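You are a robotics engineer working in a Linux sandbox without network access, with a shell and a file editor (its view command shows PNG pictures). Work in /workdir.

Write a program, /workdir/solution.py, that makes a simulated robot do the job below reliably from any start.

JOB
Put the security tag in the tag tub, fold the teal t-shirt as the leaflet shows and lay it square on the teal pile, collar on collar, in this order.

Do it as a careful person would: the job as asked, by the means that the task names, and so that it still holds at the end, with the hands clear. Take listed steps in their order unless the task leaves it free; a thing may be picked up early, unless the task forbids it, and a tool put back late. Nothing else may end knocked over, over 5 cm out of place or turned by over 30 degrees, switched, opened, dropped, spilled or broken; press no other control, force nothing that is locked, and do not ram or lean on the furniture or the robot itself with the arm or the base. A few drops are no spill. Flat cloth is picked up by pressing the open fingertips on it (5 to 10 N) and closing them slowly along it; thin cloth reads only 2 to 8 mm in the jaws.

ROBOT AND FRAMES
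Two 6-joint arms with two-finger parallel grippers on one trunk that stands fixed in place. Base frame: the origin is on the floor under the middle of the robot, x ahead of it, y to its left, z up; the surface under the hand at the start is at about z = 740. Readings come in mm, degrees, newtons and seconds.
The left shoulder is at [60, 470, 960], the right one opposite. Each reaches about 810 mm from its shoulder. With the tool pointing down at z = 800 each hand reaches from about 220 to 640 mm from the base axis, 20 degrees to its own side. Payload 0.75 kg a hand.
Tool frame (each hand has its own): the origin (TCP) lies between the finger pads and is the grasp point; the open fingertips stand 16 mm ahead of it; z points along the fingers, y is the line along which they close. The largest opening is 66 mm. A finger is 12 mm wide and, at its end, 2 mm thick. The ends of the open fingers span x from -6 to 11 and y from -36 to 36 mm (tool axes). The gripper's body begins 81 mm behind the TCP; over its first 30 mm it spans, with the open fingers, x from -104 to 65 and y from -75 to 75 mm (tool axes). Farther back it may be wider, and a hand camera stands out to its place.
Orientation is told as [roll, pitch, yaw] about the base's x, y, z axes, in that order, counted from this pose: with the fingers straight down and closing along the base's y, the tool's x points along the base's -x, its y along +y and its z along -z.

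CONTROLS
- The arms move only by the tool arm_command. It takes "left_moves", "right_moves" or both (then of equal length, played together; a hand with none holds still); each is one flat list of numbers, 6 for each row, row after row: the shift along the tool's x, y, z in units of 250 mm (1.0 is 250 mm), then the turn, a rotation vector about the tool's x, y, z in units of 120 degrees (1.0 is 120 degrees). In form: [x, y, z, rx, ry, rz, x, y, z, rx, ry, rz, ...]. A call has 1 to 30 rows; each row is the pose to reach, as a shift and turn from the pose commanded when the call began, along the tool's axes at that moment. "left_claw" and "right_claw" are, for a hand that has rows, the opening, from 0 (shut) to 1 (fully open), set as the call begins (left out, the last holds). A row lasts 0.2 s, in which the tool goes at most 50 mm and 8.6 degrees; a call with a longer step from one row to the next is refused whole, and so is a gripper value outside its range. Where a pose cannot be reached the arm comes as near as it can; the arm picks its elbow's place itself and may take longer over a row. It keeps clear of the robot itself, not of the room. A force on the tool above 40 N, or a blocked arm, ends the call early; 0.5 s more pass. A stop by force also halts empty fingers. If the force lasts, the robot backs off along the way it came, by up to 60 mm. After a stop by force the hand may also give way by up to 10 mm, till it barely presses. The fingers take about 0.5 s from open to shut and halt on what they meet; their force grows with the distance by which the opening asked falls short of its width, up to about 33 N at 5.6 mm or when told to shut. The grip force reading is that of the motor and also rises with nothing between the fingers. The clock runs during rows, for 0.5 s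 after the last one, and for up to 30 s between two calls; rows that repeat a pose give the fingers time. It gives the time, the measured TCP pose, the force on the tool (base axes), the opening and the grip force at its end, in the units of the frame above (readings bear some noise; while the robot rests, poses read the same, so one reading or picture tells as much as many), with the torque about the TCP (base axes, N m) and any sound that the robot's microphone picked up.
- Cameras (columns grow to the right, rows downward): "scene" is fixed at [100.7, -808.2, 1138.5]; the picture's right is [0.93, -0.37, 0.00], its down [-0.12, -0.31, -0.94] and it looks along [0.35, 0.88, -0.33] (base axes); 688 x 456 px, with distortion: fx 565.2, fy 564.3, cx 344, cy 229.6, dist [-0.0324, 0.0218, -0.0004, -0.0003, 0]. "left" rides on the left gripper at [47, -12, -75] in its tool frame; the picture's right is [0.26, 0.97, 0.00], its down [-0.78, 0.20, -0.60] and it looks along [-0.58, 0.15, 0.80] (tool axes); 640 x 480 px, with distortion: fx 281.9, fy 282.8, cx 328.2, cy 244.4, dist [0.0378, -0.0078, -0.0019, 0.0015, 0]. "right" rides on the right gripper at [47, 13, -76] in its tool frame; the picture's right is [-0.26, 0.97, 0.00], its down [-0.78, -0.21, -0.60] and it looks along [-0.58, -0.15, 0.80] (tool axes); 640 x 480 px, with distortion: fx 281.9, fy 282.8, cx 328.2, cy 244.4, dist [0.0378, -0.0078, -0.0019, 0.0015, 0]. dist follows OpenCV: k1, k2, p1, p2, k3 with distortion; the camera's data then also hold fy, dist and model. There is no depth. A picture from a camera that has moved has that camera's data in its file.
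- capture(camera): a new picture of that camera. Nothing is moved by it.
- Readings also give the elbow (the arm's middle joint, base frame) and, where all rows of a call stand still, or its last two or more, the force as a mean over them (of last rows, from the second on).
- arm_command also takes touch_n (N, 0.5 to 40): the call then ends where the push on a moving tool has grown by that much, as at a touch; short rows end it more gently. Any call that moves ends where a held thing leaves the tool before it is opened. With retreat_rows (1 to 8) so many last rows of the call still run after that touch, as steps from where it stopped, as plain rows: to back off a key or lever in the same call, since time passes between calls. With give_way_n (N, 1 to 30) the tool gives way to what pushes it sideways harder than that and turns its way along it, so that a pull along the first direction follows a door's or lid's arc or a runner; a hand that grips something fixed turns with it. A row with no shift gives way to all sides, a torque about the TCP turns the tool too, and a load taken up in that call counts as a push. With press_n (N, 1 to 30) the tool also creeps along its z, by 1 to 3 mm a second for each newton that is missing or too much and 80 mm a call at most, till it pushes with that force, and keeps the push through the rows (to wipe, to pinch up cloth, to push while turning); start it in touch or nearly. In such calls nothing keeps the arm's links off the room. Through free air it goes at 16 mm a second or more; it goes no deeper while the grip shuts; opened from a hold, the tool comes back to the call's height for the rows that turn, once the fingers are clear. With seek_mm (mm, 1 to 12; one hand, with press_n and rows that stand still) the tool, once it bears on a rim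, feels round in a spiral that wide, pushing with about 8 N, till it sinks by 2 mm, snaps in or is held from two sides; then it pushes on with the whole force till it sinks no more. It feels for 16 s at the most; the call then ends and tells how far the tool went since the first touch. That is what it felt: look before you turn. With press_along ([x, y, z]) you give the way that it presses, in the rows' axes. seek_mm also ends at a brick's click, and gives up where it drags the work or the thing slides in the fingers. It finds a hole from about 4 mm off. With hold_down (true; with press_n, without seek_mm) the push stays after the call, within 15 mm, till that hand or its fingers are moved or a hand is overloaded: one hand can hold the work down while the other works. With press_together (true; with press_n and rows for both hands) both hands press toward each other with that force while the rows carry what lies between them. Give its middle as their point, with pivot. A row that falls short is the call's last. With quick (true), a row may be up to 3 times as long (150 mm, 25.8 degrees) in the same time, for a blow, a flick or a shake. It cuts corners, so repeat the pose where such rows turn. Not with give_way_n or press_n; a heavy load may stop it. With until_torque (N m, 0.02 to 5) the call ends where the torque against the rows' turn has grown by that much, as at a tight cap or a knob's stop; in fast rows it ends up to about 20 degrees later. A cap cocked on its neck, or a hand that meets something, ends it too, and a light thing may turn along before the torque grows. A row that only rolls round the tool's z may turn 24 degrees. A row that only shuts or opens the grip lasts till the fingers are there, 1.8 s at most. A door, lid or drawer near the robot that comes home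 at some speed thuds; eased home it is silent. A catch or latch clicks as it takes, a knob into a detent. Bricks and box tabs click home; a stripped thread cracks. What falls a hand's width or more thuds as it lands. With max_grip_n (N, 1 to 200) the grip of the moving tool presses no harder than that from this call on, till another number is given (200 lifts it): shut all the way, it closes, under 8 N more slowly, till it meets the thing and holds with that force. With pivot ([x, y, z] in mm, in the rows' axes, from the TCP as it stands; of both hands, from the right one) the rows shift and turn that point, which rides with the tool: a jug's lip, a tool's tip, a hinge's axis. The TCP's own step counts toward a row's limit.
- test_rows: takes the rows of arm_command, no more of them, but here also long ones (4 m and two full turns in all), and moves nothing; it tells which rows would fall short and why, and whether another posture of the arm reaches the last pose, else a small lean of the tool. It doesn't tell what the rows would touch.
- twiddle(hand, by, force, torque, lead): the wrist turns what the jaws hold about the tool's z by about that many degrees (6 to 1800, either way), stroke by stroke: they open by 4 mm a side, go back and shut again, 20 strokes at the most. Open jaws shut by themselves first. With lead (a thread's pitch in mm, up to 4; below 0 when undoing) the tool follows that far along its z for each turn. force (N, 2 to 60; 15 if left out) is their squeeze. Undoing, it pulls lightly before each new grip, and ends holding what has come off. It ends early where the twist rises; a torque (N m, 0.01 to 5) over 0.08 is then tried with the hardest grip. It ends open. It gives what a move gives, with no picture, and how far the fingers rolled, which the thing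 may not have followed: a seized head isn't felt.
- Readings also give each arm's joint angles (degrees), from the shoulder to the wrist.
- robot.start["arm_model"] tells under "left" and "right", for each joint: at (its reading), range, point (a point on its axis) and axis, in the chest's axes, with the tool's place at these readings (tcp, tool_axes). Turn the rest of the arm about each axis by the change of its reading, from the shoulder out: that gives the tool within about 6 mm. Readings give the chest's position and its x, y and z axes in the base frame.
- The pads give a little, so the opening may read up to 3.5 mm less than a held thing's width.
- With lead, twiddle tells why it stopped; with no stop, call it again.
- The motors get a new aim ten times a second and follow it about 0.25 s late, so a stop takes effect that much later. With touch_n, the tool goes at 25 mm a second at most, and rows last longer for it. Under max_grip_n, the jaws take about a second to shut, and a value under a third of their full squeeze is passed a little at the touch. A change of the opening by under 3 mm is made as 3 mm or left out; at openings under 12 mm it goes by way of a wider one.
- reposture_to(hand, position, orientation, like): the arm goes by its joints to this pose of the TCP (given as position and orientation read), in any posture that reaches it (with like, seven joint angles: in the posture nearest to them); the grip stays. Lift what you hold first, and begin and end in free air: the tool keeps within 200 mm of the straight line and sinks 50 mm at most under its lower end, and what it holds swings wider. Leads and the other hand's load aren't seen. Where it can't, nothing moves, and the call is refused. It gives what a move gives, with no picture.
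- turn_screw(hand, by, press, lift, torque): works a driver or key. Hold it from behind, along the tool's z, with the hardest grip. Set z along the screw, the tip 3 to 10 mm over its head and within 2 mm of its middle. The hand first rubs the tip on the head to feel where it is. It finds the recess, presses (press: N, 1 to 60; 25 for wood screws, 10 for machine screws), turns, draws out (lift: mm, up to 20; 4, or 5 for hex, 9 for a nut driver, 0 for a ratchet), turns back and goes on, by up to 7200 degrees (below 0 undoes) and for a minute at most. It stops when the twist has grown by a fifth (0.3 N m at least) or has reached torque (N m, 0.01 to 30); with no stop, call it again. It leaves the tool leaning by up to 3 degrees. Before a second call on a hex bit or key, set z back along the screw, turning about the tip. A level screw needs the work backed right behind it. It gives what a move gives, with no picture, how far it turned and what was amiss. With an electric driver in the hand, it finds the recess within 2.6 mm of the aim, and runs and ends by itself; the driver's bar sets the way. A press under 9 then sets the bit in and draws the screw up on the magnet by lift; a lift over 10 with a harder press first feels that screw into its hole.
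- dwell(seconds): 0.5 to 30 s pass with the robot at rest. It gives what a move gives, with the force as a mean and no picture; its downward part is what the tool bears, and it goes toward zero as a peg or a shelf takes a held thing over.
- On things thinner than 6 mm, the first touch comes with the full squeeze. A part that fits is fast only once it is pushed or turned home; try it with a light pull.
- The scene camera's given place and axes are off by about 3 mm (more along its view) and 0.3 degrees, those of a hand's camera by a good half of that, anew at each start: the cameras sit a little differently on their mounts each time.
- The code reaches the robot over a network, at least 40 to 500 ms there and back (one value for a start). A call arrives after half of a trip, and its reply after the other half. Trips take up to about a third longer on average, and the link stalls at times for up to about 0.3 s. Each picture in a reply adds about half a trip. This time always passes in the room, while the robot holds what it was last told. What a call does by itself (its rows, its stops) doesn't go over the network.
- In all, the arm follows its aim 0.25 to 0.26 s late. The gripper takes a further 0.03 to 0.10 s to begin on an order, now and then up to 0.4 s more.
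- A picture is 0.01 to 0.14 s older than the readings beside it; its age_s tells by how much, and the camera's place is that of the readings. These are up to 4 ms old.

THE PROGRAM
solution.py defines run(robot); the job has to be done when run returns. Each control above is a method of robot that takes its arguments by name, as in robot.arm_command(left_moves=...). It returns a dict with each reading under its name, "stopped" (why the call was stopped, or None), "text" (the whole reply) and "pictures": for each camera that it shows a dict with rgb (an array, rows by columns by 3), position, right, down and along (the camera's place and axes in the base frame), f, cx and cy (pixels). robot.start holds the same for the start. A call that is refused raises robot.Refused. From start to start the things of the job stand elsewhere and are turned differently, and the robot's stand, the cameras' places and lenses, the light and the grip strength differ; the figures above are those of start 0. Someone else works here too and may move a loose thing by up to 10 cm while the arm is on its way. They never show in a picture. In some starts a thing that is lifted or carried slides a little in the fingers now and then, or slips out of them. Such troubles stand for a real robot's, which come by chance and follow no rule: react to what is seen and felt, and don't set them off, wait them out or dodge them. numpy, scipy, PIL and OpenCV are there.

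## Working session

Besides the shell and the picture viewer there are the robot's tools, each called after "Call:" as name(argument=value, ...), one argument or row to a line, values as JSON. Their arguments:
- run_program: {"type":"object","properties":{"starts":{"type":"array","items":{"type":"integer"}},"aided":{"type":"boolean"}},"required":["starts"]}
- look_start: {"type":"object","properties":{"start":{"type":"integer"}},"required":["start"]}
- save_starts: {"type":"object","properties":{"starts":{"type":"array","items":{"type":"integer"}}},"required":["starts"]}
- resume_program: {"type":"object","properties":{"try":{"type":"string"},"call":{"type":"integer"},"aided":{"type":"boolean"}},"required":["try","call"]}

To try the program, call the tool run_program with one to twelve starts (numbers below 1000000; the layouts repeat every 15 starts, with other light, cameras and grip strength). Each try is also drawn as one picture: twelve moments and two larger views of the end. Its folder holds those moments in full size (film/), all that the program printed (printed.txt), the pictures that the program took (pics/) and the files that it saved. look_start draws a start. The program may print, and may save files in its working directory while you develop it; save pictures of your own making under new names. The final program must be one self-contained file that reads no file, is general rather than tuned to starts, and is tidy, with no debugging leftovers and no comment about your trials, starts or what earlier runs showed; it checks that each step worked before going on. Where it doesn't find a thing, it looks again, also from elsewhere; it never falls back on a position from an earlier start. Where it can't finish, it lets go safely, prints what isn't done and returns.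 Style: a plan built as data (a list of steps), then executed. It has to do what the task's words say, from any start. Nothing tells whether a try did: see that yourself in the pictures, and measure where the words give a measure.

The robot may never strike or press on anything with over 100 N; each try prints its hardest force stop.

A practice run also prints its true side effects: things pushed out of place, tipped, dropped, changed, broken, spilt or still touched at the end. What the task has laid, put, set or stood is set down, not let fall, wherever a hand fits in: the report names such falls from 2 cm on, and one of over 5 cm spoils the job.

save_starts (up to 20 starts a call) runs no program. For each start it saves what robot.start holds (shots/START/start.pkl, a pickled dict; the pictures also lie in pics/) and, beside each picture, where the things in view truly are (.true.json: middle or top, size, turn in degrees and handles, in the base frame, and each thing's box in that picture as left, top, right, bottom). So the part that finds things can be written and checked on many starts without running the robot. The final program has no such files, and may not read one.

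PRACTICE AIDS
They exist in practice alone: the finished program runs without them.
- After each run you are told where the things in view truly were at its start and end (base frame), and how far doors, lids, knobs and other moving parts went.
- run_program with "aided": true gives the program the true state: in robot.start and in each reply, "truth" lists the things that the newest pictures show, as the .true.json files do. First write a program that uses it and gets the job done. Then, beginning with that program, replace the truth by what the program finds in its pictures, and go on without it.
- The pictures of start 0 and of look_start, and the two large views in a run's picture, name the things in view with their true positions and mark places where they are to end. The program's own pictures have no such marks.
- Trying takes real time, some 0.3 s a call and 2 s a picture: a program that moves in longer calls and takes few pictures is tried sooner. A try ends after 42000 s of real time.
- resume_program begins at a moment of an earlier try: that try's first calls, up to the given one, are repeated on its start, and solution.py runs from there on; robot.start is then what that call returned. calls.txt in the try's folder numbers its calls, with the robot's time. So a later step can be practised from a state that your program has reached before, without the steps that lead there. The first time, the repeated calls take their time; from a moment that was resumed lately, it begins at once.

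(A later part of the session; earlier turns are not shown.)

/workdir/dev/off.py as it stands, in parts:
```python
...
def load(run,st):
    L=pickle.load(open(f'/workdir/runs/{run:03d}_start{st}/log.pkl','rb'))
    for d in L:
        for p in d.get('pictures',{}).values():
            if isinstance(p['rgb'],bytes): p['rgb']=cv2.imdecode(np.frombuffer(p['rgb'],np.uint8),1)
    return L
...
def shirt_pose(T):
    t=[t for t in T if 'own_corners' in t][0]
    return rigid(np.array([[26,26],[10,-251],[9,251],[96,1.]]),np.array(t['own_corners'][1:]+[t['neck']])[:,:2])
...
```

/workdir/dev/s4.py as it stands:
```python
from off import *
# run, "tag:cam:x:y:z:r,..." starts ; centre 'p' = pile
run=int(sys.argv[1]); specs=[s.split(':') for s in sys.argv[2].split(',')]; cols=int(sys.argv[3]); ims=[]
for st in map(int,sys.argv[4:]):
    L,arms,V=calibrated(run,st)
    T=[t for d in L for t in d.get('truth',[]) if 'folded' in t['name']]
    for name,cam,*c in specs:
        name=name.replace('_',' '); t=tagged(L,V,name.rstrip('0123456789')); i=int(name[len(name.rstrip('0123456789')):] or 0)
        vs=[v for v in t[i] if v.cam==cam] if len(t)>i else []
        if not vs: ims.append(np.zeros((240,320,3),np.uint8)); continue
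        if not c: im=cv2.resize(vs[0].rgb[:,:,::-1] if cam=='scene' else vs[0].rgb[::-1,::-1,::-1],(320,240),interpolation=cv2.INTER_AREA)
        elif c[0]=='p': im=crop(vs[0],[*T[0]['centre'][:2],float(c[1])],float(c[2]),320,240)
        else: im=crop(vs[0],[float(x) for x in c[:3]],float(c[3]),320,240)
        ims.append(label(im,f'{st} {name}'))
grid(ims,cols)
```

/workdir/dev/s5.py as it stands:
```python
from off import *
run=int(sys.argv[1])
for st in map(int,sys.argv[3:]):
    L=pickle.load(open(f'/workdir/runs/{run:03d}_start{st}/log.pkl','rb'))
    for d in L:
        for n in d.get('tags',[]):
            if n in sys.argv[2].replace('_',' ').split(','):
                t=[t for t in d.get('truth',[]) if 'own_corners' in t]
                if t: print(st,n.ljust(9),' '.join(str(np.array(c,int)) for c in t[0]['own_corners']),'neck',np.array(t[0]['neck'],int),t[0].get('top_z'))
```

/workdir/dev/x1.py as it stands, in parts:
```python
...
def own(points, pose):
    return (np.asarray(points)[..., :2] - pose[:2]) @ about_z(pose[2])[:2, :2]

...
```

```bash
cd /workdir/dev; for k in 0 3 5 6 9; do echo == $k; grep -A14 "   strip" ../runs/012_start$k/notes.txt | grep -v SHIRT | grep " l \|short" | cut -c1-140; done
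```

```text
== 0
 75 t=135.8 w=942 l n=23 at=[ 270.6   90.6  952.4 -179.7    1.6    0.1] miss=[-5.9 -0.5 -2.6] F=[-3.9  9.  -2. ] g=65.8 gf=0.1 
 76 t=138.1 w=945 l n=7 at=[ 270.8  -64.3  760.6 -185.1   -6.1    1.4] miss=[-6.2 -5.4  4.1] F=[-6.9 16.1  2.4] g=39.8 gf=0.1 
 77 t=139.7 w=960 l n=4 at=[ 267.2  -74.2  746.7 -185.2   -6.4   -1. ] miss=[ -2.7   3.9 -11.6] F=[-4.9 13.  11.3] g=40.1 gf=0.8 
   short {'right': np.float64(0.5424129629369645), 'left': np.float64(-1.7168821879331517)}
 80 t=141.7 w=1001 l n=1 at=[ 267.9  -75.3  746.5 -185.5   -6.3   -1.2] miss=[ -3.3   4.9 -11.4] F=[-5.7 15.3 10.2] g=2.4 gf=33.0 
 81 t=142.8 w=1023 l n=2 at=[ 264.7  -69.5  754.2 -185.6   -7.1    0.3] miss=[-0.3 -0.6  5.8] F=[  5.3 -11.2  -5.7] g=2.3 gf=33.0 
== 3
 75 t=126.0 w=841 l n=23 at=[ 269.2   89.8  951.3 -180.     1.1    0.4] miss=[-4.8  0.3 -1.3] F=[-4.6  9.6 -2.8] g=66.0 gf=0.0 
 76 t=128.1 w=842 l n=7 at=[ 270.9  -77.3  763.7 -185.    -5.5    0.3] miss=[-6.5 -1.4  1.3] F=[-4.4 10.   2.3] g=40.1 gf=0.0 
 77 t=129.7 w=861 l n=4 at=[ 265.   -81.8  744.3 -184.7   -6.3   -2.1] miss=[-1.   2.6 -9.5] F=[  5.9 -12.6   9.5] g=40.5 gf=1.2 
   short {'right': np.float64(0.059261705942162735), 'left': np.float64(0.6724934953930415)}
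 80 t=131.5 w=892 l n=1 at=[ 265.5  -82.4  743.5 -184.7   -6.1   -2.5] miss=[-1.4  3.  -8.7] F=[  6.9 -14.5   7.6] g=2.4 gf=32.6 
 81 t=132.6 w=909 l n=2 at=[ 263.5  -79.1  754.5 -184.6   -6.9   -0.9] miss=[0.5 0.  5.5] F=[  7.6 -15.4  -5.5] g=2.4 gf=32.1 
== 5
 75 t=145.9 w=989 l n=23 at=[ 270.6   89.5  952.3 -180.1    1.3    0.6] miss=[-5.7  0.7 -2.3] F=[-5.2 11.1 -1.5] g=65.9 gf=0.1 
 76 t=148.2 w=993 l n=7 at=[ 272.7  -66.7  764.3 -184.7   -5.9    1.2] miss=[-7.8 -1.9  0.9] F=[-4.2  9.3  2.9] g=48.0 gf=0.1 
 77 t=149.9 w=1012 l n=4 at=[ 267.7  -71.   743.5 -184.8   -6.8   -0.5] miss=[-3.1  1.8 -8.5] F=[-5.7 13.9 10.8] g=48.2 gf=0.3 
   short {'right': np.float64(2.14655156243316), 'left': np.float64(1.5087679336048723)}
 80 t=152.8 w=1070 l n=1 at=[ 268.4  -73.2  743.  -184.8   -6.3   -1.1] miss=[-3.7  3.9 -8.1] F=[  7.  -13.7   9.8] g=3.5 gf=33.1 
 81 t=154.1 w=1093 l n=2 at=[ 266.6  -68.8  755.5 -184.7   -6.8    0.1] miss=[-2.1 -0.3  4.5] F=[ 10.3 -22.2  -4.9] g=3.4 gf=33.3 
== 6
 75 t=122.3 w=927 l n=24 at=[ 269.7   88.7  953.6 -179.7    1.6    0.2] miss=[-8.2  1.4 -3.8] F=[-5.6  9.7 -2.7] g=65.9 gf=0.2 
 76 t=124.4 w=930 l n=7 at=[ 269.1  -68.   762.9 -185.3   -5.6    1.2] miss=[-7.7 -3.7  1.8] F=[-2.9  5.5  1.9] g=34.0 gf=0.0 
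 77 t=125.6 w=943 l n=3 at=[ 263.   -74.3  746.3 -185.2   -6.5   -0.7] miss=[ -1.8   2.1 -11.3] F=[-6.5 17.9 11.8] g=34.3 gf=0.9 
   short {'right': np.float64(0.7946000477306825), 'left': np.float64(-1.3048076510601732)}
 80 t=127.5 w=981 l n=1 at=[ 263.1  -76.5  746.  -185.5   -6.5   -1.4] miss=[ -1.9   4.1 -10.9] F=[-5.  11.8  8.7] g=0.0 gf=25.7 
 81 t=128.6 w=998 l n=2 at=[ 260.4  -70.9  753.7 -185.6   -7.4    0.5] miss=[ 0.5 -1.1  6.4] F=[ 3.6 -5.5 -5.4] g=0.0 gf=25.4 
== 9
 75 t=140.4 w=981 l n=23 at=[ 283.7   91.2  955.9 -180.     1.3    0.6] miss=[-6.5 -1.1 -5.8] F=[-5.1  9.4 -2.6] g=66.1 gf=0.1 
 76 t=142.7 w=986 l n=7 at=[ 282.6  -54.5  766.1 -185.1   -6.2    1.8] miss=[-5.5 -5.2 -1.2] F=[-8.3 17.4  2.6] g=39.9 gf=0.0 
 77 t=144.3 w=1009 l n=4 at=[ 280.9  -65.4  748.7 -184.6   -6.    -1.3] miss=[ -3.9   4.8 -13.4] F=[-3.5 11.  13.7] g=40.2 gf=1.7 
   short {'right': np.float64(0.23485096116257864), 'left': np.float64(-3.708331495379298)}
 80 t=151.3 w=1127 l n=1 at=[ 281.4  -66.9  748.1 -185.1   -6.2   -1.5] miss=[ -4.4   6.2 -12.8] F=[-6.2 15.9 12.2] g=3.1 gf=33.1 
 81 t=152.6 w=1151 l n=2 at=[ 279.   -62.8  756.9 -184.9   -6.7   -0.5] miss=[-2.1  2.4  3.2] F=[ 10.4 -20.2  -4.4] g=3.1 gf=32.9 
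```

Call:
run_program(
  starts=[0,1,2,3,4,5,6,7,8,9,10,13],
  aided=true,
)

```text
start 0: the program ran to its end; ended at 281 s after 157 calls; force stops 0; side effects: none; picture: runs/014_start0/film.png
truly, at the start (base frame, mm): security tag middle [411.0, 321.0, 751.0], turned -129.0 degrees; tag tub top [371.0, -288.0, 744.0], turned -61.0 degrees; teal t-shirt middle [501.0, 142.0, 744.0], its own corners (two of the hem, then the upper outer ends) [[294.0, 305.0, 745.0], [593.0, 162.0, 747.0], [618.0, -115.0, 743.0], [543.0, 382.0, 741.0]], the middle of its top edge [666.0, 147.0, 742.0], 75% lying open; tag tub middle [371.0, -288.0, 760.0], turned -61.0 degrees; folded teal t-shirt middle [610.0, -310.0, 792.0], turned -62.0 degrees; folded teal t-shirt middle [612.0, -307.0, 771.0], turned -61.0 degrees; folded teal t-shirt middle [611.0, -316.0, 750.0], turned -64.0 degrees
truly, at the end (base frame, mm): security tag middle [373.0, -288.0, 755.0], turned 170.0 degrees; tag tub top [371.0, -288.0, 744.0], turned -61.0 degrees; teal t-shirt middle [619.0, -311.0, 812.0], its own corners (two of the hem, then the upper outer ends) [[660.0, -248.0, 813.0], [694.0, -317.0, 810.0], [694.0, -300.0, 803.0], [692.0, -278.0, 803.0]], the middle of its top edge [732.0, -280.0, 795.0], 32% lying open; folded teal t-shirt middle [609.0, -300.0, 792.0], turned -64.0 degrees; tag tub middle [371.0, -288.0, 760.0], turned -61.0 degrees; folded teal t-shirt middle [614.0, -303.0, 771.0], turned -62.0 degrees; folded teal t-shirt middle [610.0, -306.0, 750.0], turned -64.0 degrees; folding leaflet middle [851.0, 96.0, 873.0], turned -87.0 degrees

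start 1: the program ran to its end; ended at 316 s after 158 calls; force stops 0; side effects: none; picture: runs/014_start1/film.png
truly, at the start (base frame, mm): security tag middle [270.0, 297.0, 751.0], turned 86.0 degrees; tag tub top [343.0, -331.0, 744.0], turned -99.0 degrees; teal t-shirt middle [430.0, 76.0, 744.0], its own corners (two of the hem, then the upper outer ends) [[225.0, 241.0, 746.0], [522.0, 95.0, 747.0], [544.0, -182.0, 743.0], [474.0, 316.0, 741.0]], the middle of its top edge [596.0, 79.0, 742.0], 75% lying open; tag tub middle [343.0, -331.0, 760.0], turned -99.0 degrees; folded teal t-shirt middle [566.0, -370.0, 792.0], turned -75.0 degrees; folded teal t-shirt middle [571.0, -362.0, 771.0], turned -74.0 degrees; folded teal t-shirt middle [568.0, -368.0, 750.0], turned -76.0 degrees; folding leaflet middle [762.0, -4.0, 873.0], turned -89.0 degrees
truly, at the end (base frame, mm): security tag middle [344.0, -329.0, 755.0], turned -144.0 degrees; tag tub top [343.0, -331.0, 744.0], turned -99.0 degrees; teal t-shirt middle [567.0, -371.0, 812.0], its own corners (two of the hem, then the upper outer ends) [[630.0, -317.0, 811.0], [650.0, -414.0, 807.0], [644.0, -368.0, 810.0], [635.0, -338.0, 809.0]], the middle of its top edge [685.0, -354.0, 803.0], 34% lying open; folded teal t-shirt middle [569.0, -360.0, 792.0], turned -78.0 degrees; folded teal t-shirt middle [574.0, -355.0, 771.0], turned -76.0 degrees; folded teal t-shirt middle [570.0, -356.0, 750.0], turned -77.0 degrees; tag tub middle [343.0, -331.0, 760.0], turned -99.0 degrees; folding leaflet middle [762.0, -4.0, 873.0], turned -89.0 degrees

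start 2: the program ran to its end; ended at 248 s after 157 calls; force stops 0; side effects: none; picture: runs/014_start2/film.png
truly, at the start (base frame, mm): security tag middle [474.0, 412.0, 751.0], turned 11.0 degrees; tag tub top [327.0, -330.0, 744.0], turned -95.0 degrees; teal t-shirt middle [499.0, 60.0, 744.0], its own corners (two of the hem, then the upper outer ends) [[304.0, 239.0, 746.0], [592.0, 73.0, 747.0], [595.0, -205.0, 742.0], [559.0, 297.0, 741.0]], the middle of its top edge [664.0, 52.0, 742.0], 75% lying open; tag tub middle [327.0, -330.0, 760.0], turned -95.0 degrees
truly, at the end (base frame, mm): security tag middle [323.0, -332.0, 755.0], turned 35.0 degrees; tag tub top [327.0, -330.0, 744.0], turned -95.0 degrees; teal t-shirt middle [531.0, -422.0, 814.0], its own corners (two of the hem, then the upper outer ends) [[598.0, -396.0, 812.0], [612.0, -517.0, 785.0], [603.0, -451.0, 808.0], [567.0, -434.0, 807.0]], the middle of its top edge [644.0, -423.0, 802.0], 32% lying open; folded teal t-shirt middle [529.0, -411.0, 792.0], turned -89.0 degrees; tag tub middle [327.0, -330.0, 760.0], turned -95.0 degrees; folded teal t-shirt middle [536.0, -412.0, 771.0], turned -89.0 degrees; folded teal t-shirt middle [529.0, -414.0, 750.0], turned -91.0 degrees; folding leaflet middle [811.0, -94.0, 873.0], turned -88.0 degrees

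start 3: the program ran to its end; ended at 268 s after 158 calls; force stops 0; side effects: none; picture: runs/014_start3/film.png
truly, at the start (base frame, mm): security tag middle [327.0, 425.0, 751.0], turned 36.0 degrees; tag tub top [269.0, -329.0, 744.0], turned -92.0 degrees; teal t-shirt middle [442.0, 114.0, 744.0], its own corners (two of the hem, then the upper outer ends) [[229.0, 269.0, 746.0], [533.0, 138.0, 747.0], [569.0, -137.0, 743.0], [474.0, 356.0, 741.0]], the middle of its top edge [607.0, 126.0, 742.0], 75% lying open; tag tub middle [269.0, -329.0, 760.0], turned -92.0 degrees; folded teal t-shirt middle [500.0, -337.0, 792.0], turned -68.0 degrees
truly, at the end (base frame, mm): security tag middle [265.0, -330.0, 755.0], turned 40.0 degrees; tag tub top [270.0, -329.0, 744.0], turned -92.0 degrees; teal t-shirt middle [495.0, -340.0, 815.0], its own corners (two of the hem, then the upper outer ends) [[559.0, -306.0, 818.0], [584.0, -379.0, 810.0], [556.0, -321.0, 809.0], [560.0, -330.0, 814.0]], the middle of its top edge [599.0, -310.0, 804.0], 29% lying open; folded teal t-shirt middle [509.0, -323.0, 792.0], turned -71.0 degrees; folded teal t-shirt middle [513.0, -324.0, 771.0], turned -70.0 degrees; folded teal t-shirt middle [509.0, -326.0, 750.0], turned -71.0 degrees; tag tub middle [270.0, -329.0, 760.0], turned -92.0 degrees; folding leaflet middle [815.0, -40.0, 873.0], turned -87.0 degrees

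start 4: the program ran to its end; ended at 261 s after 157 calls; force stops 0; side effects: none; picture: runs/014_start4/film.png
truly, at the start (base frame, mm): security tag middle [333.0, 396.0, 751.0], turned -28.0 degrees; tag tub top [350.0, -366.0, 744.0], turned -90.0 degrees; teal t-shirt middle [464.0, 99.0, 744.0], its own corners (two of the hem, then the upper outer ends) [[240.0, 238.0, 746.0], [554.0, 129.0, 747.0], [609.0, -143.0, 743.0], [479.0, 343.0, 741.0]], the middle of its top edge [628.0, 122.0, 742.0], 75% lying open; tag tub middle [350.0, -366.0, 760.0], turned -90.0 degrees; folded teal t-shirt middle [555.0, -357.0, 792.0], turned -73.0 degrees; folded teal t-shirt middle [560.0, -351.0, 771.0], turned -72.0 degrees; folded teal t-shirt middle [557.0, -356.0, 750.0], turned -74.0 degrees
truly, at the end (base frame, mm): security tag middle [348.0, -364.0, 755.0], turned 39.0 degrees; tag tub top [350.0, -366.0, 744.0], turned -90.0 degrees; teal t-shirt middle [551.0, -354.0, 815.0], its own corners (two of the hem, then the upper outer ends) [[614.0, -315.0, 820.0], [624.0, -385.0, 812.0], [592.0, -432.0, 810.0], [578.0, -325.0, 811.0]], the middle of its top edge [663.0, -315.0, 804.0], 32% lying open; folded teal t-shirt middle [555.0, -339.0, 792.0], turned -75.0 degrees; folded teal t-shirt middle [560.0, -337.0, 771.0], turned -73.0 degrees; folded teal t-shirt middle [556.0, -339.0, 750.0], turned -74.0 degrees; tag tub middle [350.0, -366.0, 760.0], turned -90.0 degrees; folding leaflet middle [762.0, 54.0, 873.0], turned -88.0 degrees

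start 5: the program ran to its end; ended at 306 s after 158 calls; force stops 0; side effects: none; picture: runs/014_start5/film.png
truly, at the start (base frame, mm): security tag middle [388.0, 349.0, 751.0], turned -172.0 degrees; tag tub top [242.0, -412.0, 744.0], turned -84.0 degrees; teal t-shirt middle [414.0, 80.0, 744.0], its own corners (two of the hem, then the upper outer ends) [[212.0, 250.0, 746.0], [506.0, 97.0, 747.0], [522.0, -181.0, 743.0], [463.0, 318.0, 741.0]], the middle of its top edge [579.0, 79.0, 742.0], 75% lying open; folded teal t-shirt middle [447.0, -402.0, 792.0], turned -76.0 degrees; folded teal t-shirt middle [452.0, -393.0, 771.0], turned -75.0 degrees; folded teal t-shirt middle [449.0, -399.0, 750.0], turned -77.0 degrees; tag tub middle [242.0, -412.0, 760.0], turned -84.0 degrees; folding leaflet middle [738.0, -92.0, 873.0], turned -89.0 degrees
truly, at the end (base frame, mm): security tag middle [243.0, -408.0, 755.0], turned 147.0 degrees; tag tub top [248.0, -409.0, 744.0], turned -84.0 degrees; teal t-shirt middle [457.0, -401.0, 812.0], its own corners (two of the hem, then the upper outer ends) [[526.0, -388.0, 808.0], [538.0, -454.0, 810.0], [532.0, -404.0, 805.0], [537.0, -374.0, 809.0]], the middle of its top edge [572.0, -371.0, 804.0], 33% lying open; folded teal t-shirt middle [463.0, -391.0, 792.0], turned -80.0 degrees; folded teal t-shirt middle [466.0, -384.0, 771.0], turned -77.0 degrees; folded teal t-shirt middle [463.0, -384.0, 750.0], turned -78.0 degrees; tag tub middle [248.0, -409.0, 760.0], turned -84.0 degrees; folding leaflet middle [738.0, -92.0, 873.0], turned -89.0 degrees

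start 6: the program ran to its end; ended at 251 s after 157 calls; force stops 0; side effects: none; picture: runs/014_start6/film.png
truly, at the start (base frame, mm): security tag middle [329.0, 346.0, 751.0], turned -101.0 degrees; tag tub top [282.0, -323.0, 744.0], turned -103.0 degrees; teal t-shirt middle [478.0, 105.0, 744.0], its own corners (two of the hem, then the upper outer ends) [[244.0, 227.0, 746.0], [564.0, 141.0, 747.0], [640.0, -126.0, 743.0], [474.0, 349.0, 741.0]], the middle of its top edge [639.0, 140.0, 742.0], 75% lying open; tag tub middle [282.0, -323.0, 760.0], turned -103.0 degrees; folded teal t-shirt middle [491.0, -322.0, 792.0], turned -93.0 degrees; folded teal t-shirt middle [497.0, -319.0, 771.0], turned -92.0 degrees; folded teal t-shirt middle [491.0, -327.0, 750.0], turned -94.0 degrees
truly, at the end (base frame, mm): security tag middle [277.0, -322.0, 755.0], turned 27.0 degrees; tag tub top [282.0, -323.0, 744.0], turned -103.0 degrees; teal t-shirt middle [488.0, -313.0, 815.0], its own corners (two of the hem, then the upper outer ends) [[560.0, -297.0, 823.0], [557.0, -396.0, 808.0], [523.0, -403.0, 813.0], [528.0, -276.0, 811.0]], the middle of its top edge [599.0, -329.0, 804.0], 31% lying open; folded teal t-shirt middle [491.0, -305.0, 792.0], turned -97.0 degrees; folded teal t-shirt middle [495.0, -309.0, 771.0], turned -95.0 degrees; folded teal t-shirt middle [490.0, -307.0, 750.0], turned -95.0 degrees; folding leaflet middle [791.0, -53.0, 873.0], turned -96.0 degrees; tag tub middle [282.0, -323.0, 760.0], turned -103.0 degrees

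start 7: the program ran to its end; ended at 225 s after 126 calls; force stops 0; side effects: wj pile was pushed out of place; wj tee is still touched; picture: runs/014_start7/film.png
truly, at the start (base frame, mm): security tag middle [335.0, 352.0, 751.0], turned 105.0 degrees; tag tub top [326.0, -330.0, 744.0], turned -89.0 degrees; teal t-shirt middle [489.0, 132.0, 744.0], its own corners (two of the hem, then the upper outer ends) [[277.0, 289.0, 746.0], [581.0, 155.0, 747.0], [613.0, -121.0, 742.0], [524.0, 374.0, 741.0]], the middle of its top edge [654.0, 142.0, 742.0], 75% lying open; tag tub middle [326.0, -330.0, 760.0], turned -89.0 degrees; folded teal t-shirt middle [558.0, -319.0, 792.0], turned -107.0 degrees; folded teal t-shirt middle [563.0, -319.0, 771.0], turned -106.0 degrees; folded teal t-shirt middle [556.0, -321.0, 750.0], turned -109.0 degrees
truly, at the end (base frame, mm): security tag middle [328.0, -335.0, 755.0], turned 142.0 degrees; tag tub top [326.0, -330.0, 744.0], turned -89.0 degrees; teal t-shirt middle [420.0, 139.0, 753.0], its own corners (two of the hem, then the upper outer ends) [[496.0, 190.0, 750.0], [507.0, 156.0, 752.0], [441.0, 172.0, 752.0], [387.0, 133.0, 752.0]], the middle of its top edge [528.0, 178.0, 742.0], 29% lying open; folded teal t-shirt middle [526.0, -80.0, 792.0], turned -69.0 degrees; folded teal t-shirt middle [534.0, -82.0, 771.0], turned -67.0 degrees; folded teal t-shirt middle [531.0, -86.0, 750.0], turned -69.0 degrees; tag tub middle [326.0, -330.0, 760.0], turned -89.0 degrees

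start 8: the program ran to its end; ended at 197 s after 124 calls; force stops 0; side effects: wj pile was pushed out of place; wj tee is still touched; picture: runs/014_start8/film.png
truly, at the start (base frame, mm): security tag middle [323.0, 376.0, 751.0], turned -35.0 degrees; tag tub top [300.0, -336.0, 744.0], turned -99.0 degrees; teal t-shirt middle [462.0, 107.0, 744.0], its own corners (two of the hem, then the upper outer ends) [[244.0, 255.0, 745.0], [553.0, 133.0, 747.0], [597.0, -142.0, 743.0], [487.0, 349.0, 741.0]], the middle of its top edge [627.0, 123.0, 742.0], 75% lying open; tag tub middle [300.0, -336.0, 760.0], turned -99.0 degrees; folded teal t-shirt middle [545.0, -309.0, 792.0], turned -88.0 degrees
truly, at the end (base frame, mm): security tag middle [296.0, -339.0, 755.0], turned 32.0 degrees; tag tub top [300.0, -336.0, 744.0], turned -99.0 degrees; teal t-shirt middle [420.0, 151.0, 756.0], its own corners (two of the hem, then the upper outer ends) [[479.0, 196.0, 751.0], [490.0, 147.0, 750.0], [468.0, 117.0, 749.0], [457.0, 143.0, 766.0]], the middle of its top edge [521.0, 193.0, 742.0], 27% lying open; folded teal t-shirt middle [484.0, -79.0, 792.0], turned -69.0 degrees; folded teal t-shirt middle [491.0, -81.0, 771.0], turned -67.0 degrees; folded teal t-shirt middle [489.0, -85.0, 750.0], turned -69.0 degrees; tag tub middle [300.0, -336.0, 760.0], turned -99.0 degrees; folding leaflet middle [826.0, -16.0, 873.0], turned -88.0 degrees

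start 9: the program ran to its end; ended at 296 s after 157 calls; force stops 0; side effects: none; picture: runs/014_start9/film.png
truly, at the start (base frame, mm): security tag middle [346.0, 301.0, 751.0], turned -79.0 degrees; tag tub top [260.0, -351.0, 744.0], turned -85.0 degrees; teal t-shirt middle [431.0, 35.0, 744.0], its own corners (two of the hem, then the upper outer ends) [[229.0, 204.0, 746.0], [524.0, 52.0, 747.0], [540.0, -226.0, 743.0], [481.0, 274.0, 741.0]], the middle of its top edge [597.0, 34.0, 742.0], 75% lying open; tag tub middle [260.0, -351.0, 760.0], turned -85.0 degrees; folded teal t-shirt middle [468.0, -371.0, 792.0], turned -71.0 degrees; folded teal t-shirt middle [472.0, -365.0, 771.0], turned -70.0 degrees
truly, at the end (base frame, mm): security tag middle [254.0, -345.0, 755.0], turned -38.0 degrees; teal t-shirt middle [477.0, -369.0, 814.0], its own corners (two of the hem, then the upper outer ends) [[546.0, -344.0, 818.0], [563.0, -408.0, 812.0], [541.0, -394.0, 808.0], [525.0, -355.0, 818.0]], the middle of its top edge [582.0, -338.0, 804.0], 31% lying open; folded teal t-shirt middle [486.0, -352.0, 792.0], turned -72.0 degrees; folded teal t-shirt middle [490.0, -353.0, 771.0], turned -71.0 degrees; tag tub middle [260.0, -351.0, 760.0], turned -85.0 degrees; folded teal t-shirt middle [486.0, -353.0, 750.0], turned -73.0 degrees; folding leaflet middle [708.0, 44.0, 873.0], turned -89.0 degrees

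start 10: the program ran to its end; ended at 271 s after 158 calls; force stops 0; side effects: none; picture: runs/014_start10/film.png
truly, at the start (base frame, mm): security tag middle [419.0, 319.0, 751.0], turned -7.0 degrees; tag tub top [305.0, -334.0, 744.0], turned -117.0 degrees; teal t-shirt middle [434.0, -29.0, 744.0], its own corners (two of the hem, then the upper outer ends) [[224.0, 129.0, 746.0], [526.0, -6.0, 747.0], [557.0, -283.0, 743.0], [470.0, 212.0, 741.0]], the middle of its top edge [600.0, -20.0, 742.0], 75% lying open; tag tub middle [305.0, -334.0, 760.0], turned -117.0 degrees; folded teal t-shirt middle [526.0, -467.0, 792.0], turned -96.0 degrees; folded teal t-shirt middle [532.0, -466.0, 771.0], turned -94.0 degrees; folded teal t-shirt middle [525.0, -474.0, 750.0], turned -97.0 degrees
truly, at the end (base frame, mm): security tag middle [303.0, -333.0, 755.0], turned 13.0 degrees; tag tub top [305.0, -334.0, 744.0], turned -117.0 degrees; teal t-shirt middle [522.0, -468.0, 814.0], its own corners (two of the hem, then the upper outer ends) [[601.0, -441.0, 816.0], [576.0, -533.0, 806.0], [560.0, -569.0, 794.0], [571.0, -427.0, 813.0]], the middle of its top edge [637.0, -478.0, 798.0], 31% lying open; folded teal t-shirt middle [521.0, -451.0, 792.0], turned -97.0 degrees; folded teal t-shirt middle [526.0, -458.0, 771.0], turned -97.0 degrees; folded teal t-shirt middle [527.0, -462.0, 750.0], turned -100.0 degrees; tag tub middle [305.0, -334.0, 760.0], turned -117.0 degrees; folding leaflet middle [748.0, -9.0, 873.0], turned -91.0 degrees

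start 13: the program ran to its end; ended at 318 s after 160 calls; force stops 0; side effects: none; picture: runs/014_start13/film.png
truly, at the start (base frame, mm): security tag middle [369.0, 287.0, 751.0], turned -70.0 degrees; teal t-shirt middle [419.0, 25.0, 744.0], its own corners (two of the hem, then the upper outer ends) [[209.0, 185.0, 746.0], [510.0, 47.0, 747.0], [539.0, -230.0, 743.0], [457.0, 266.0, 741.0]], the middle of its top edge [584.0, 33.0, 742.0], 76% lying open; folded teal t-shirt middle [460.0, -386.0, 792.0], turned -95.0 degrees; folded teal t-shirt middle [465.0, -384.0, 771.0], turned -94.0 degrees; folded teal t-shirt middle [459.0, -392.0, 750.0], turned -97.0 degrees; tag tub middle [227.0, -449.0, 760.0], turned -94.0 degrees; folding leaflet middle [766.0, 49.0, 873.0], turned -94.0 degrees
truly, at the end (base frame, mm): security tag middle [233.0, -445.0, 755.0], turned 41.0 degrees; tag tub top [237.0, -452.0, 744.0], turned -94.0 degrees; teal t-shirt middle [463.0, -390.0, 816.0], its own corners (two of the hem, then the upper outer ends) [[537.0, -388.0, 823.0], [535.0, -473.0, 812.0], [474.0, -465.0, 812.0], [496.0, -361.0, 811.0]], the middle of its top edge [565.0, -417.0, 804.0], 29% lying open; folded teal t-shirt middle [470.0, -380.0, 792.0], turned -99.0 degrees; folded teal t-shirt middle [474.0, -388.0, 771.0], turned -97.0 degrees; folded teal t-shirt middle [470.0, -389.0, 750.0], turned -99.0 degrees; folding leaflet middle [766.0, 49.0, 873.0], turned -94.0 degrees; tag tub middle [237.0, -452.0, 760.0], turned -94.0 degrees
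```

```bash
cd /workdir/dev; python s4.py 14 "ov_end:right:p:810:190" 4 0 1 2 3 4 5 6 9 10 13; cp z.png y.png; python s5.py 14 "ov_end" 0 1 2 3 4 5 6 9 10 13; grep TROUBLE ../runs/014*/notes.txt;  python s4.py 14 "ov_packet:left:340:-40:750:190,ov_met:left:430:160:750:190,packet_up:scene,over_pile:scene,on_pile:scene,side:right" 6 0 3 4 5 13
```

```text
0 ov end    [ 660 -248  813] [ 694 -317  810] [ 694 -300  803] [ 692 -278  803] neck [ 732 -280  795] 836.0
1 ov end    [ 630 -317  811] [ 650 -414  807] [ 644 -368  810] [ 635 -338  809] neck [ 685 -354  803] 836.0
2 ov end    [ 598 -396  812] [ 612 -517  785] [ 603 -451  808] [ 567 -434  807] neck [ 644 -423  802] 839.0
3 ov end    [ 559 -306  818] [ 584 -379  810] [ 556 -321  809] [ 560 -330  814] neck [ 599 -310  804] 839.0
4 ov end    [ 614 -315  820] [ 624 -385  812] [ 592 -432  810] [ 578 -325  811] neck [ 663 -315  804] 837.0
5 ov end    [ 526 -388  808] [ 538 -454  810] [ 532 -404  805] [ 537 -374  809] neck [ 572 -371  804] 834.0
6 ov end    [ 560 -297  823] [ 557 -396  808] [ 523 -403  813] [ 528 -276  811] neck [ 599 -329  804] 839.0
9 ov end    [ 546 -344  818] [ 563 -408  812] [ 541 -394  808] [ 525 -355  818] neck [ 582 -338  804] 836.0
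10 ov end    [ 601 -441  816] [ 576 -533  806] [ 560 -569  794] [ 571 -427  813] neck [ 637 -478  798] 836.0
13 ov end    [ 537 -388  823] [ 535 -473  812] [ 474 -465  812] [ 496 -361  811] neck [ 565 -417  804] 838.0
../runs/014_start7/notes.txt:TROUBLE packet
../runs/014_start8/notes.txt:TROUBLE packet
```

View /workdir/dev/y.png

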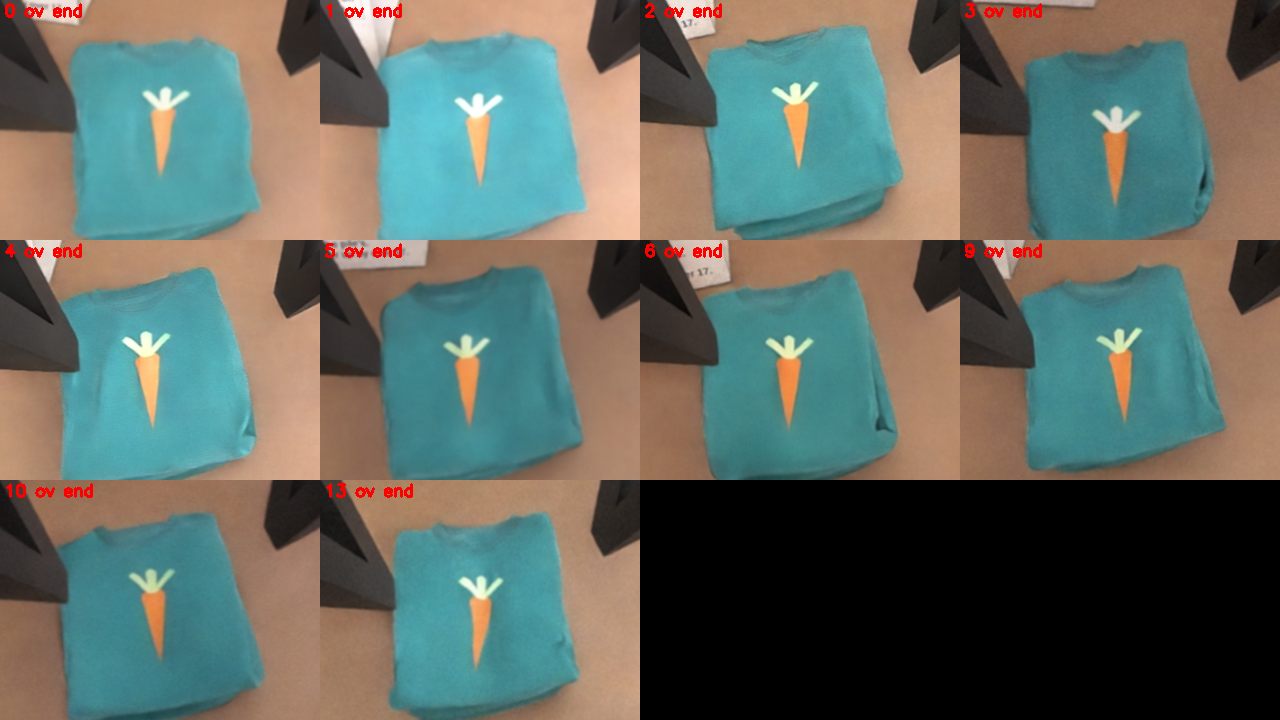

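View /workdir/dev/z.png

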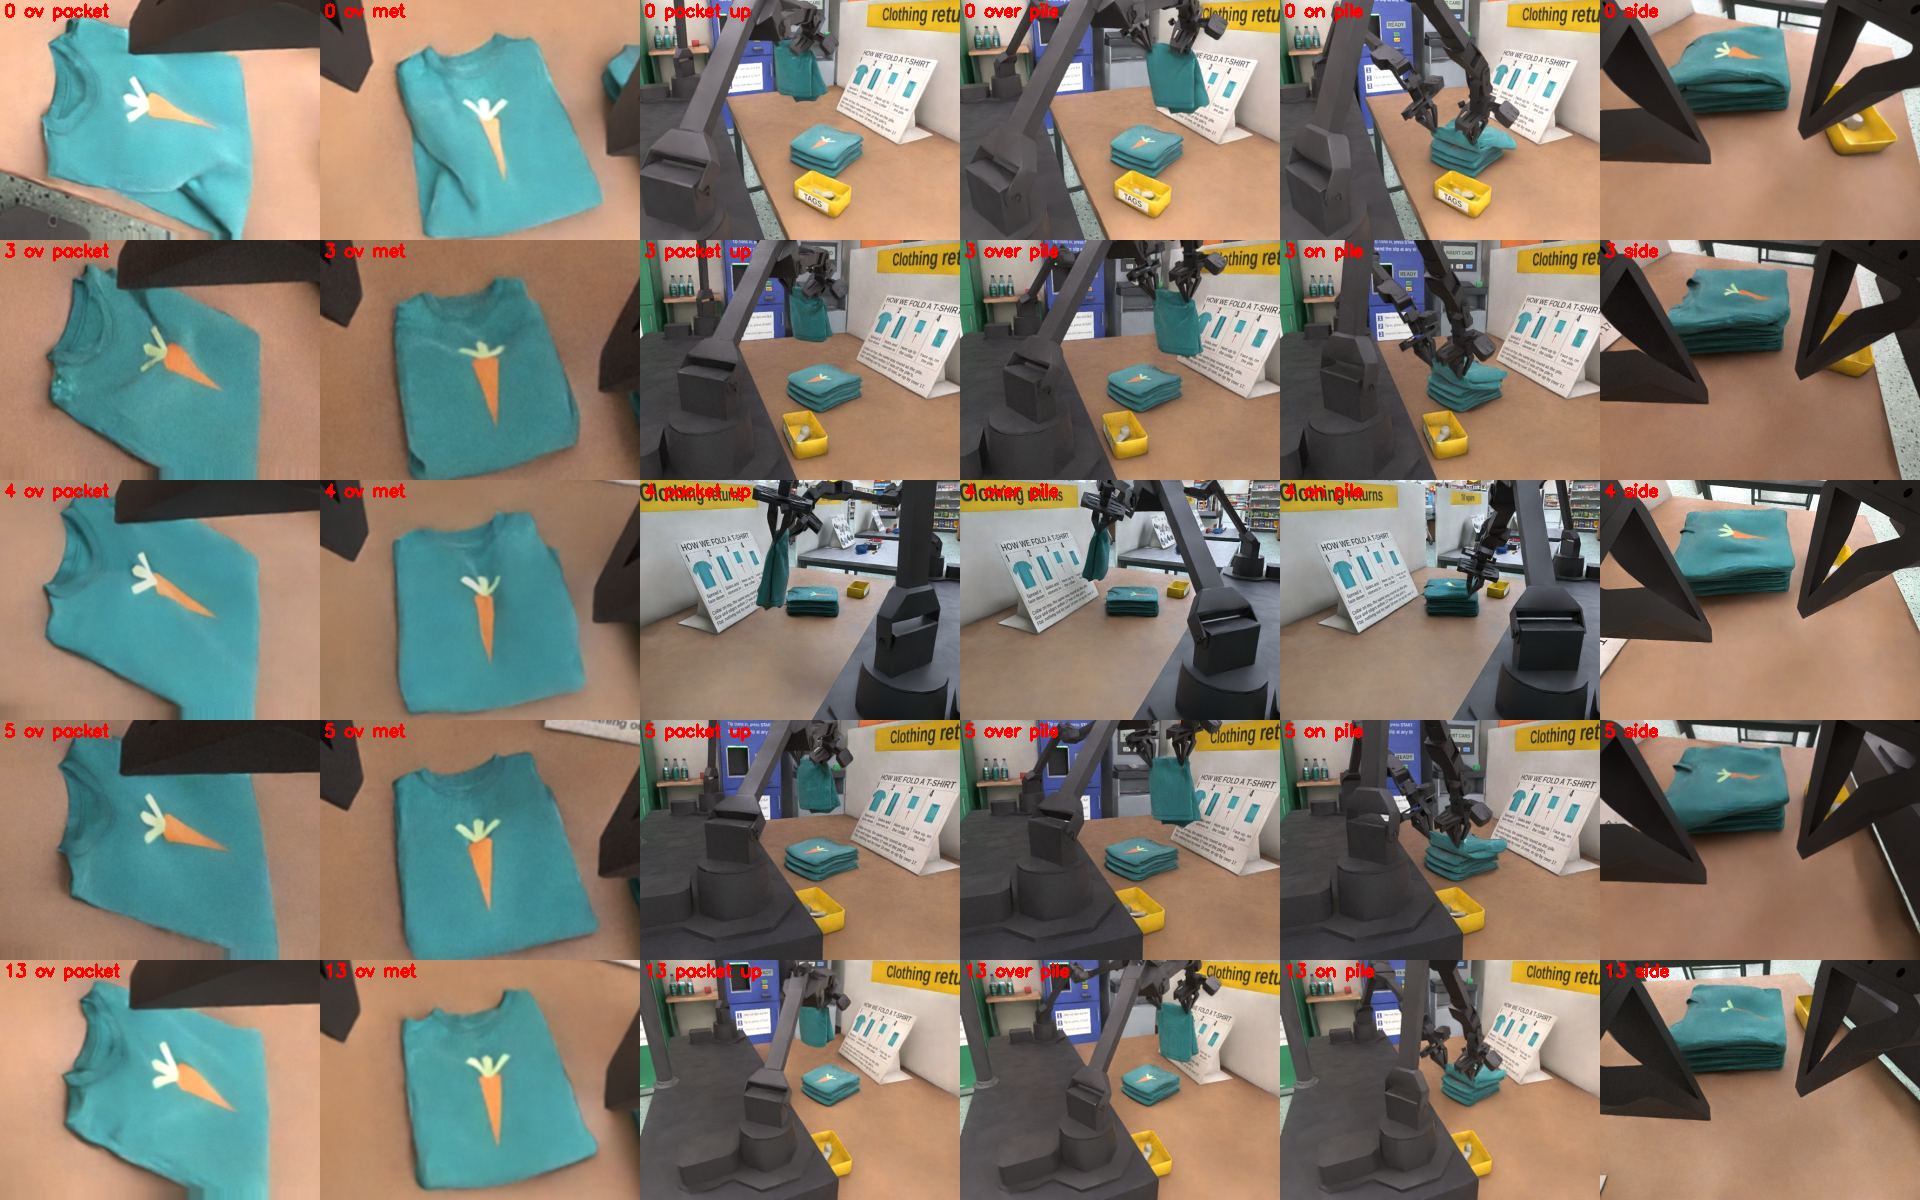

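```bash
cd /workdir/dev; cat > s6.py <<'E'
from off import *
run=int(sys.argv[1])
for st in map(int,sys.argv[3:]):
    L=pickle.load(open(f'/workdir/runs/{run:03d}_start{st}/log.pkl','rb')); F={}; T=None
    for d in L:
        for t in d.get('truth',[]):
            if 'folded' in t['name']: F[round((t['centre'][2]-750)/21)]=t
            if 'own_corners' in t: T=t
        for n in d.get('tags',[]):
            if n in sys.argv[2].replace('_',' ').split(','):
                f=F[2]; P=np.array([*f['centre'][:2],f['yaw']+90]); o=lambda p:str(S.own(np.array(p,float),P).round().astype(int))
                print(st,n.ljust(8),'mid',o(T['centre']),'neck',o(T['neck']),'corners',' '.join(o(c) for c in T['corners']),'own',' '.join(o(c) for c in T['own_corners']),'top',T['top_z']-802)
E
python s6.py 14 ov_laid,ov_end 0 1 2 3 4 5 6 9 10 13; for k in 7 8; do grep -A22 "#### ov met" ../runs/014_start$k/notes.txt | grep -v "capture" | cut -c1-150; done
```

```text
0 ov laid  mid [  5 -13] neck [119 -38] corners [  83 -139] [122  80] [-86  93] [-113  -89] own [69 23] [ 68 -53] [ 76 -38] [ 84 -18] top 34.0
0 ov end   mid [  4 -14] neck [119 -36] corners [  85 -137] [121  81] [-89  90] [-112  -90] own [69 24] [ 69 -53] [ 76 -37] [ 84 -17] top 34.0
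1 ov laid  mid [ -4 -11] neck [115 -20] corners [  89 -137] [ 98 101] [-101   98] [-116  -98] own [70 28] [ 68 -70] [ 72 -24] [70  7] top 34.0
1 ov end   mid [ -4 -10] neck [115 -18] corners [  90 -136] [ 96 102] [-100   97] [-116  -98] own [69 29] [ 68 -70] [ 72 -23] [69  8] top 34.0
2 ov laid  mid [  1 -11] neck [114 -13] corners [ 100 -126] [103  94] [-98  94] [ -94 -100] own [69 14] [  80 -107] [ 73 -42] [ 37 -24] top 37.0
2 ov end   mid [  2 -11] neck [115 -14] corners [ 101 -125] [104  94] [-99  93] [ -93 -100] own [69 14] [  81 -107] [ 73 -41] [ 38 -24] top 37.0
3 ov laid  mid [-19 -12] neck [ 90 -17] corners [  76 -116] [83 89] [-99  85] [-114  -85] own [53  0] [ 53 -77] [ 45 -13] [ 45 -24] top 37.0
3 ov end   mid [-19 -12] neck [ 89 -17] corners [  75 -116] [82 89] [-98  86] [-115  -84] own [53  0] [ 53 -77] [ 45 -13] [ 46 -23] top 37.0
4 ov laid  mid [ -8 -14] neck [111  -6] corners [ 106 -108] [ 94 102] [-101   87] [-114  -88] own [64  8] [ 54 -63] [  12 -100] [26  7] top 35.0
4 ov end   mid [ -8 -13] neck [111  -5] corners [ 107 -106] [ 93 103] [-104   85] [-113  -89] own [63  8] [ 55 -62] [ 12 -99] [26  8] top 35.0
5 ov laid  mid [-8 -9] neck [111  -1] corners [  97 -113] [ 87 107] [-108   86] [-111  -95] own [63 -8] [ 62 -74] [ 65 -25] [76  3] top 32.0
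5 ov end   mid [-8 -9] neck [111   1] corners [  99 -112] [ 88 105] [-109   85] [-109  -96] own [63 -8] [ 63 -75] [ 66 -25] [76  4] top 32.0
6 ov laid  mid [-2 -9] neck [110 -13] corners [ 105 -107] [104  96] [-100   75] [-98 -98] own [67 15] [ 75 -83] [ 43 -94] [34 33] top 37.0
6 ov end   mid [-2 -8] neck [110 -11] corners [102  98] [-93  80] [-107  -90] [ 107 -105] own [68 16] [ 77 -82] [ 44 -93] [33 33] top 37.0
9 ov laid  mid [-14 -13] neck [ 95 -16] corners [  86 -119] [79 99] [-107   92] [-117 -103] own [ 60 -10] [ 57 -76] [ 40 -56] [ 37 -14] top 34.0
9 ov end   mid [-14 -13] neck [ 96 -16] corners [  86 -120] [78 99] [-107   94] [-117 -103] own [ 60 -11] [ 56 -77] [ 39 -57] [ 36 -15] top 34.0
10 ov laid  mid [  2 -17] neck [118 -13] corners [ 107 -116] [102  99] [-90  88] [-106  -96] own [78 20] [ 66 -74] [  53 -111] [47 31] top 35.0
10 ov end   mid [  3 -17] neck [118 -13] corners [102  99] [-90  88] [-106  -96] [ 107 -116] own [78 20] [ 65 -75] [  53 -112] [47 30] top 34.0
13 ov laid  mid [ -5 -11] neck [100 -21] corners [  88 -116] [97 84] [-95  93] [-109  -87] own [68  3] [ 79 -82] [ 18 -83] [23 22] top 36.0
13 ov end   mid [ -5 -11] neck [100 -22] corners [96 84] [-96  92] [-110  -88] [  89 -115] own [67  3] [ 79 -82] [ 17 -83] [23 23] top 36.0
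#### ov met
   pile [524.9 -79.6  20.3] 202 [[531. -86. 750.  21.   0.]
 [534. -82. 771.  23.   0.]
 [526. -80. 792.  21.   0.]]
   packet [431.1 158.3  23. ] 219.03134451156086 [212.7 192.4]
119 t=217.2 w=1548 l n=12 at=[309.7 205.4 904.6 -66.4  18.6  -6.3] miss=[ 1.4  1.4 -3.2] F=[ 2.2 -4.1  1.4] g=65.8 gf=0.0 
119 t=217.2 w=1548 r n=12 at=[385.   33.8 903.2 -66.7   6.   23.6] miss=[-2.6  4.2 -1.9] F=[ -8.2 -12.6  -1.9] g=65.5 gf=0.2 
120 t=218.9 w=1552 l n=4 at=[310.4 206.2 774.8 -66.7  18.7  -6.6] miss=[ 0.6  0.6 -3.4] F=[ 0.3 -1.8  4. ] g=49.9 gf=0.1 
120 t=218.9 w=1552 r n=4 at=[384.4  35.5 774.2 -66.7   5.9  24. ] miss=[-1.9  2.6 -2.9] F=[1.6 2.5 4. ] g=49.7 gf=0.0 
121 t=220.5 w=1569 l n=4 at=[310.5 210.  748.7 -66.6  18.7  -5.5] miss=[ 0.8 -3.  -1.1] F=[-6.6  6.2 14.8] g=49.9 gf=0.8 
121 t=220.5 w=1569 r n=4 at=[382.8  38.5 746.  -66.8   5.5  25. ] miss=[-0.4 -0.  -5.1] F=[-11.9 -17.   12.9] g=50.2 gf=1.9 
   short {'left': np.float64(2.7246725011984836), 'right': np.float64(5.48753453723225)}
122 t=221.5 w=1580 l n=1 at=[310.6 210.  748.6 -66.8  18.9  -5.5] miss=[ 0.7 -3.1 -0.9] F=[-9.6  7.5 22. ] g=49.9 gf=0.1 
122 t=221.5 w=1580 r n=1 at=[383.2  38.7 745.9 -66.7   5.4  25.1] miss=[-0.9 -0.2 -5. ] F=[-12.9 -21.2  18.6] g=50.7 gf=4.0 
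#### before
125 t=223.5 w=1607 l n=1 at=[309.5 208.9 743.6 -66.9  18.8  -5.7] miss=[ 1.7 -2.2  4.1] F=[-3.8  2.4  5. ] g=0.0 gf=24.5 
125 t=223.5 w=1607 r n=1 at=[385.7  45.1 744.9 -67.    6.6  26.2] miss=[-2.9 -6.4 -4. ] F=[-3.8 -3.5  7.1] g=6.0 gf=31.9 
126 t=224.7 w=1623 l n=2 at=[310.3 210.4 766.5 -66.9  18.7  -5.1] miss=[ 1.1 -3.4  5.1] F=[ 0.6  0.5 -6.2] g=0.0 gf=24.5 
126 t=224.7 w=1623 r n=2 at=[380.4  37.6 758.6 -66.8   5.3  24.4] miss=[ 1.9  0.7 12.8] F=[ 8.2 10.6 -5.7] g=6.0 gf=32.2 
TROUBLE packet
#### ov met
   pile [485.7 -80.8  20.7] 204 [[489. -86. 750.  21.   0.]
 [491. -82. 771.  24.   0.]
 [483. -79. 792.  21.   0.]]
   packet [430.  155.1  28.5] 216.52304889400853 [171.2 187.2]
117 t=191.2 w=1412 l n=12 at=[315.9 165.4 905.7 -61.1  27.8   0.7] miss=[-0.2 -0.  -2.3] F=[ 1.  -1.7  4.1] g=65.9 gf=0.1 
117 t=191.2 w=1412 r n=12 at=[380.   51.7 909.8 -60.8  12.5  29.7] miss=[-3.2  1.9 -6.5] F=[0.9 0.  3.7] g=65.7 gf=0.1 
118 t=192.7 w=1417 l n=4 at=[317.7 165.5 775.4 -61.1  28.3   0.6] miss=[-1.8 -0.  -2. ] F=[ 1.1 -1.8  3.5] g=40.0 gf=0.0 
118 t=192.7 w=1417 r n=4 at=[376.8  49.1 776.8 -61.1  12.   29.2] miss=[-0.3  4.5 -3.6] F=[-0.8  0.8  3.7] g=39.6 gf=0.1 
119 t=193.9 w=1432 l n=3 at=[315.4 166.7 750.6 -61.4  27.9   0.6] miss=[ 0.4 -1.4 -2. ] F=[-3.8  7.3 11.3] g=39.6 gf=0.1 
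119 t=193.9 w=1432 r n=3 at=[378.9  56.4 748.5 -61.1  12.   30.5] miss=[-2.3 -2.6 -6. ] F=[ -9.6 -14.9  10.1] g=39.8 gf=1.4 
   short {'left': np.float64(2.871693232829557), 'right': np.float64(4.932816654980343)}
120 t=194.7 w=1445 l n=1 at=[315.3 166.6 750.5 -61.6  28.2   0.7] miss=[ 0.5 -1.2 -1.9] F=[-7.3 10.6 17.8] g=39.1 gf=0.0 
120 t=194.7 w=1445 r n=1 at=[380.2  57.8 748.3 -61.3  12.2  31. ] miss=[-3.4 -3.9 -5.7] F=[ -7.5 -12.4  12.7] g=39.8 gf=0.9 
#### before
123 t=196.0 w=1477 l n=1 at=[314.1 165.8 745.4 -61.6  28.    0.7] miss=[ 1.9 -0.4  3.3] F=[-3.   4.9  5.5] g=0.0 gf=20.6 
123 t=196.0 w=1477 r n=1 at=[380.8  60.  748.2 -61.   12.7  31.4] miss=[-3.9 -6.1 -5.5] F=[-5.3 -9.7  8.5] g=6.7 gf=26.6 
124 t=197.0 w=1498 l n=2 at=[313.8 164.6 769.7 -62.   28.1   0.3] miss=[2.4 0.8 3.8] F=[ 2.5 -7.2 -7. ] g=0.0 gf=20.5 
124 t=197.0 w=1498 r n=2 at=[376.4  53.4 761.  -61.2  11.6  29.9] miss=[ 0.2  0.2 12.3] F=[ 7.9  9.2 -6.5] g=6.2 gf=27.1 
TROUBLE packet
```

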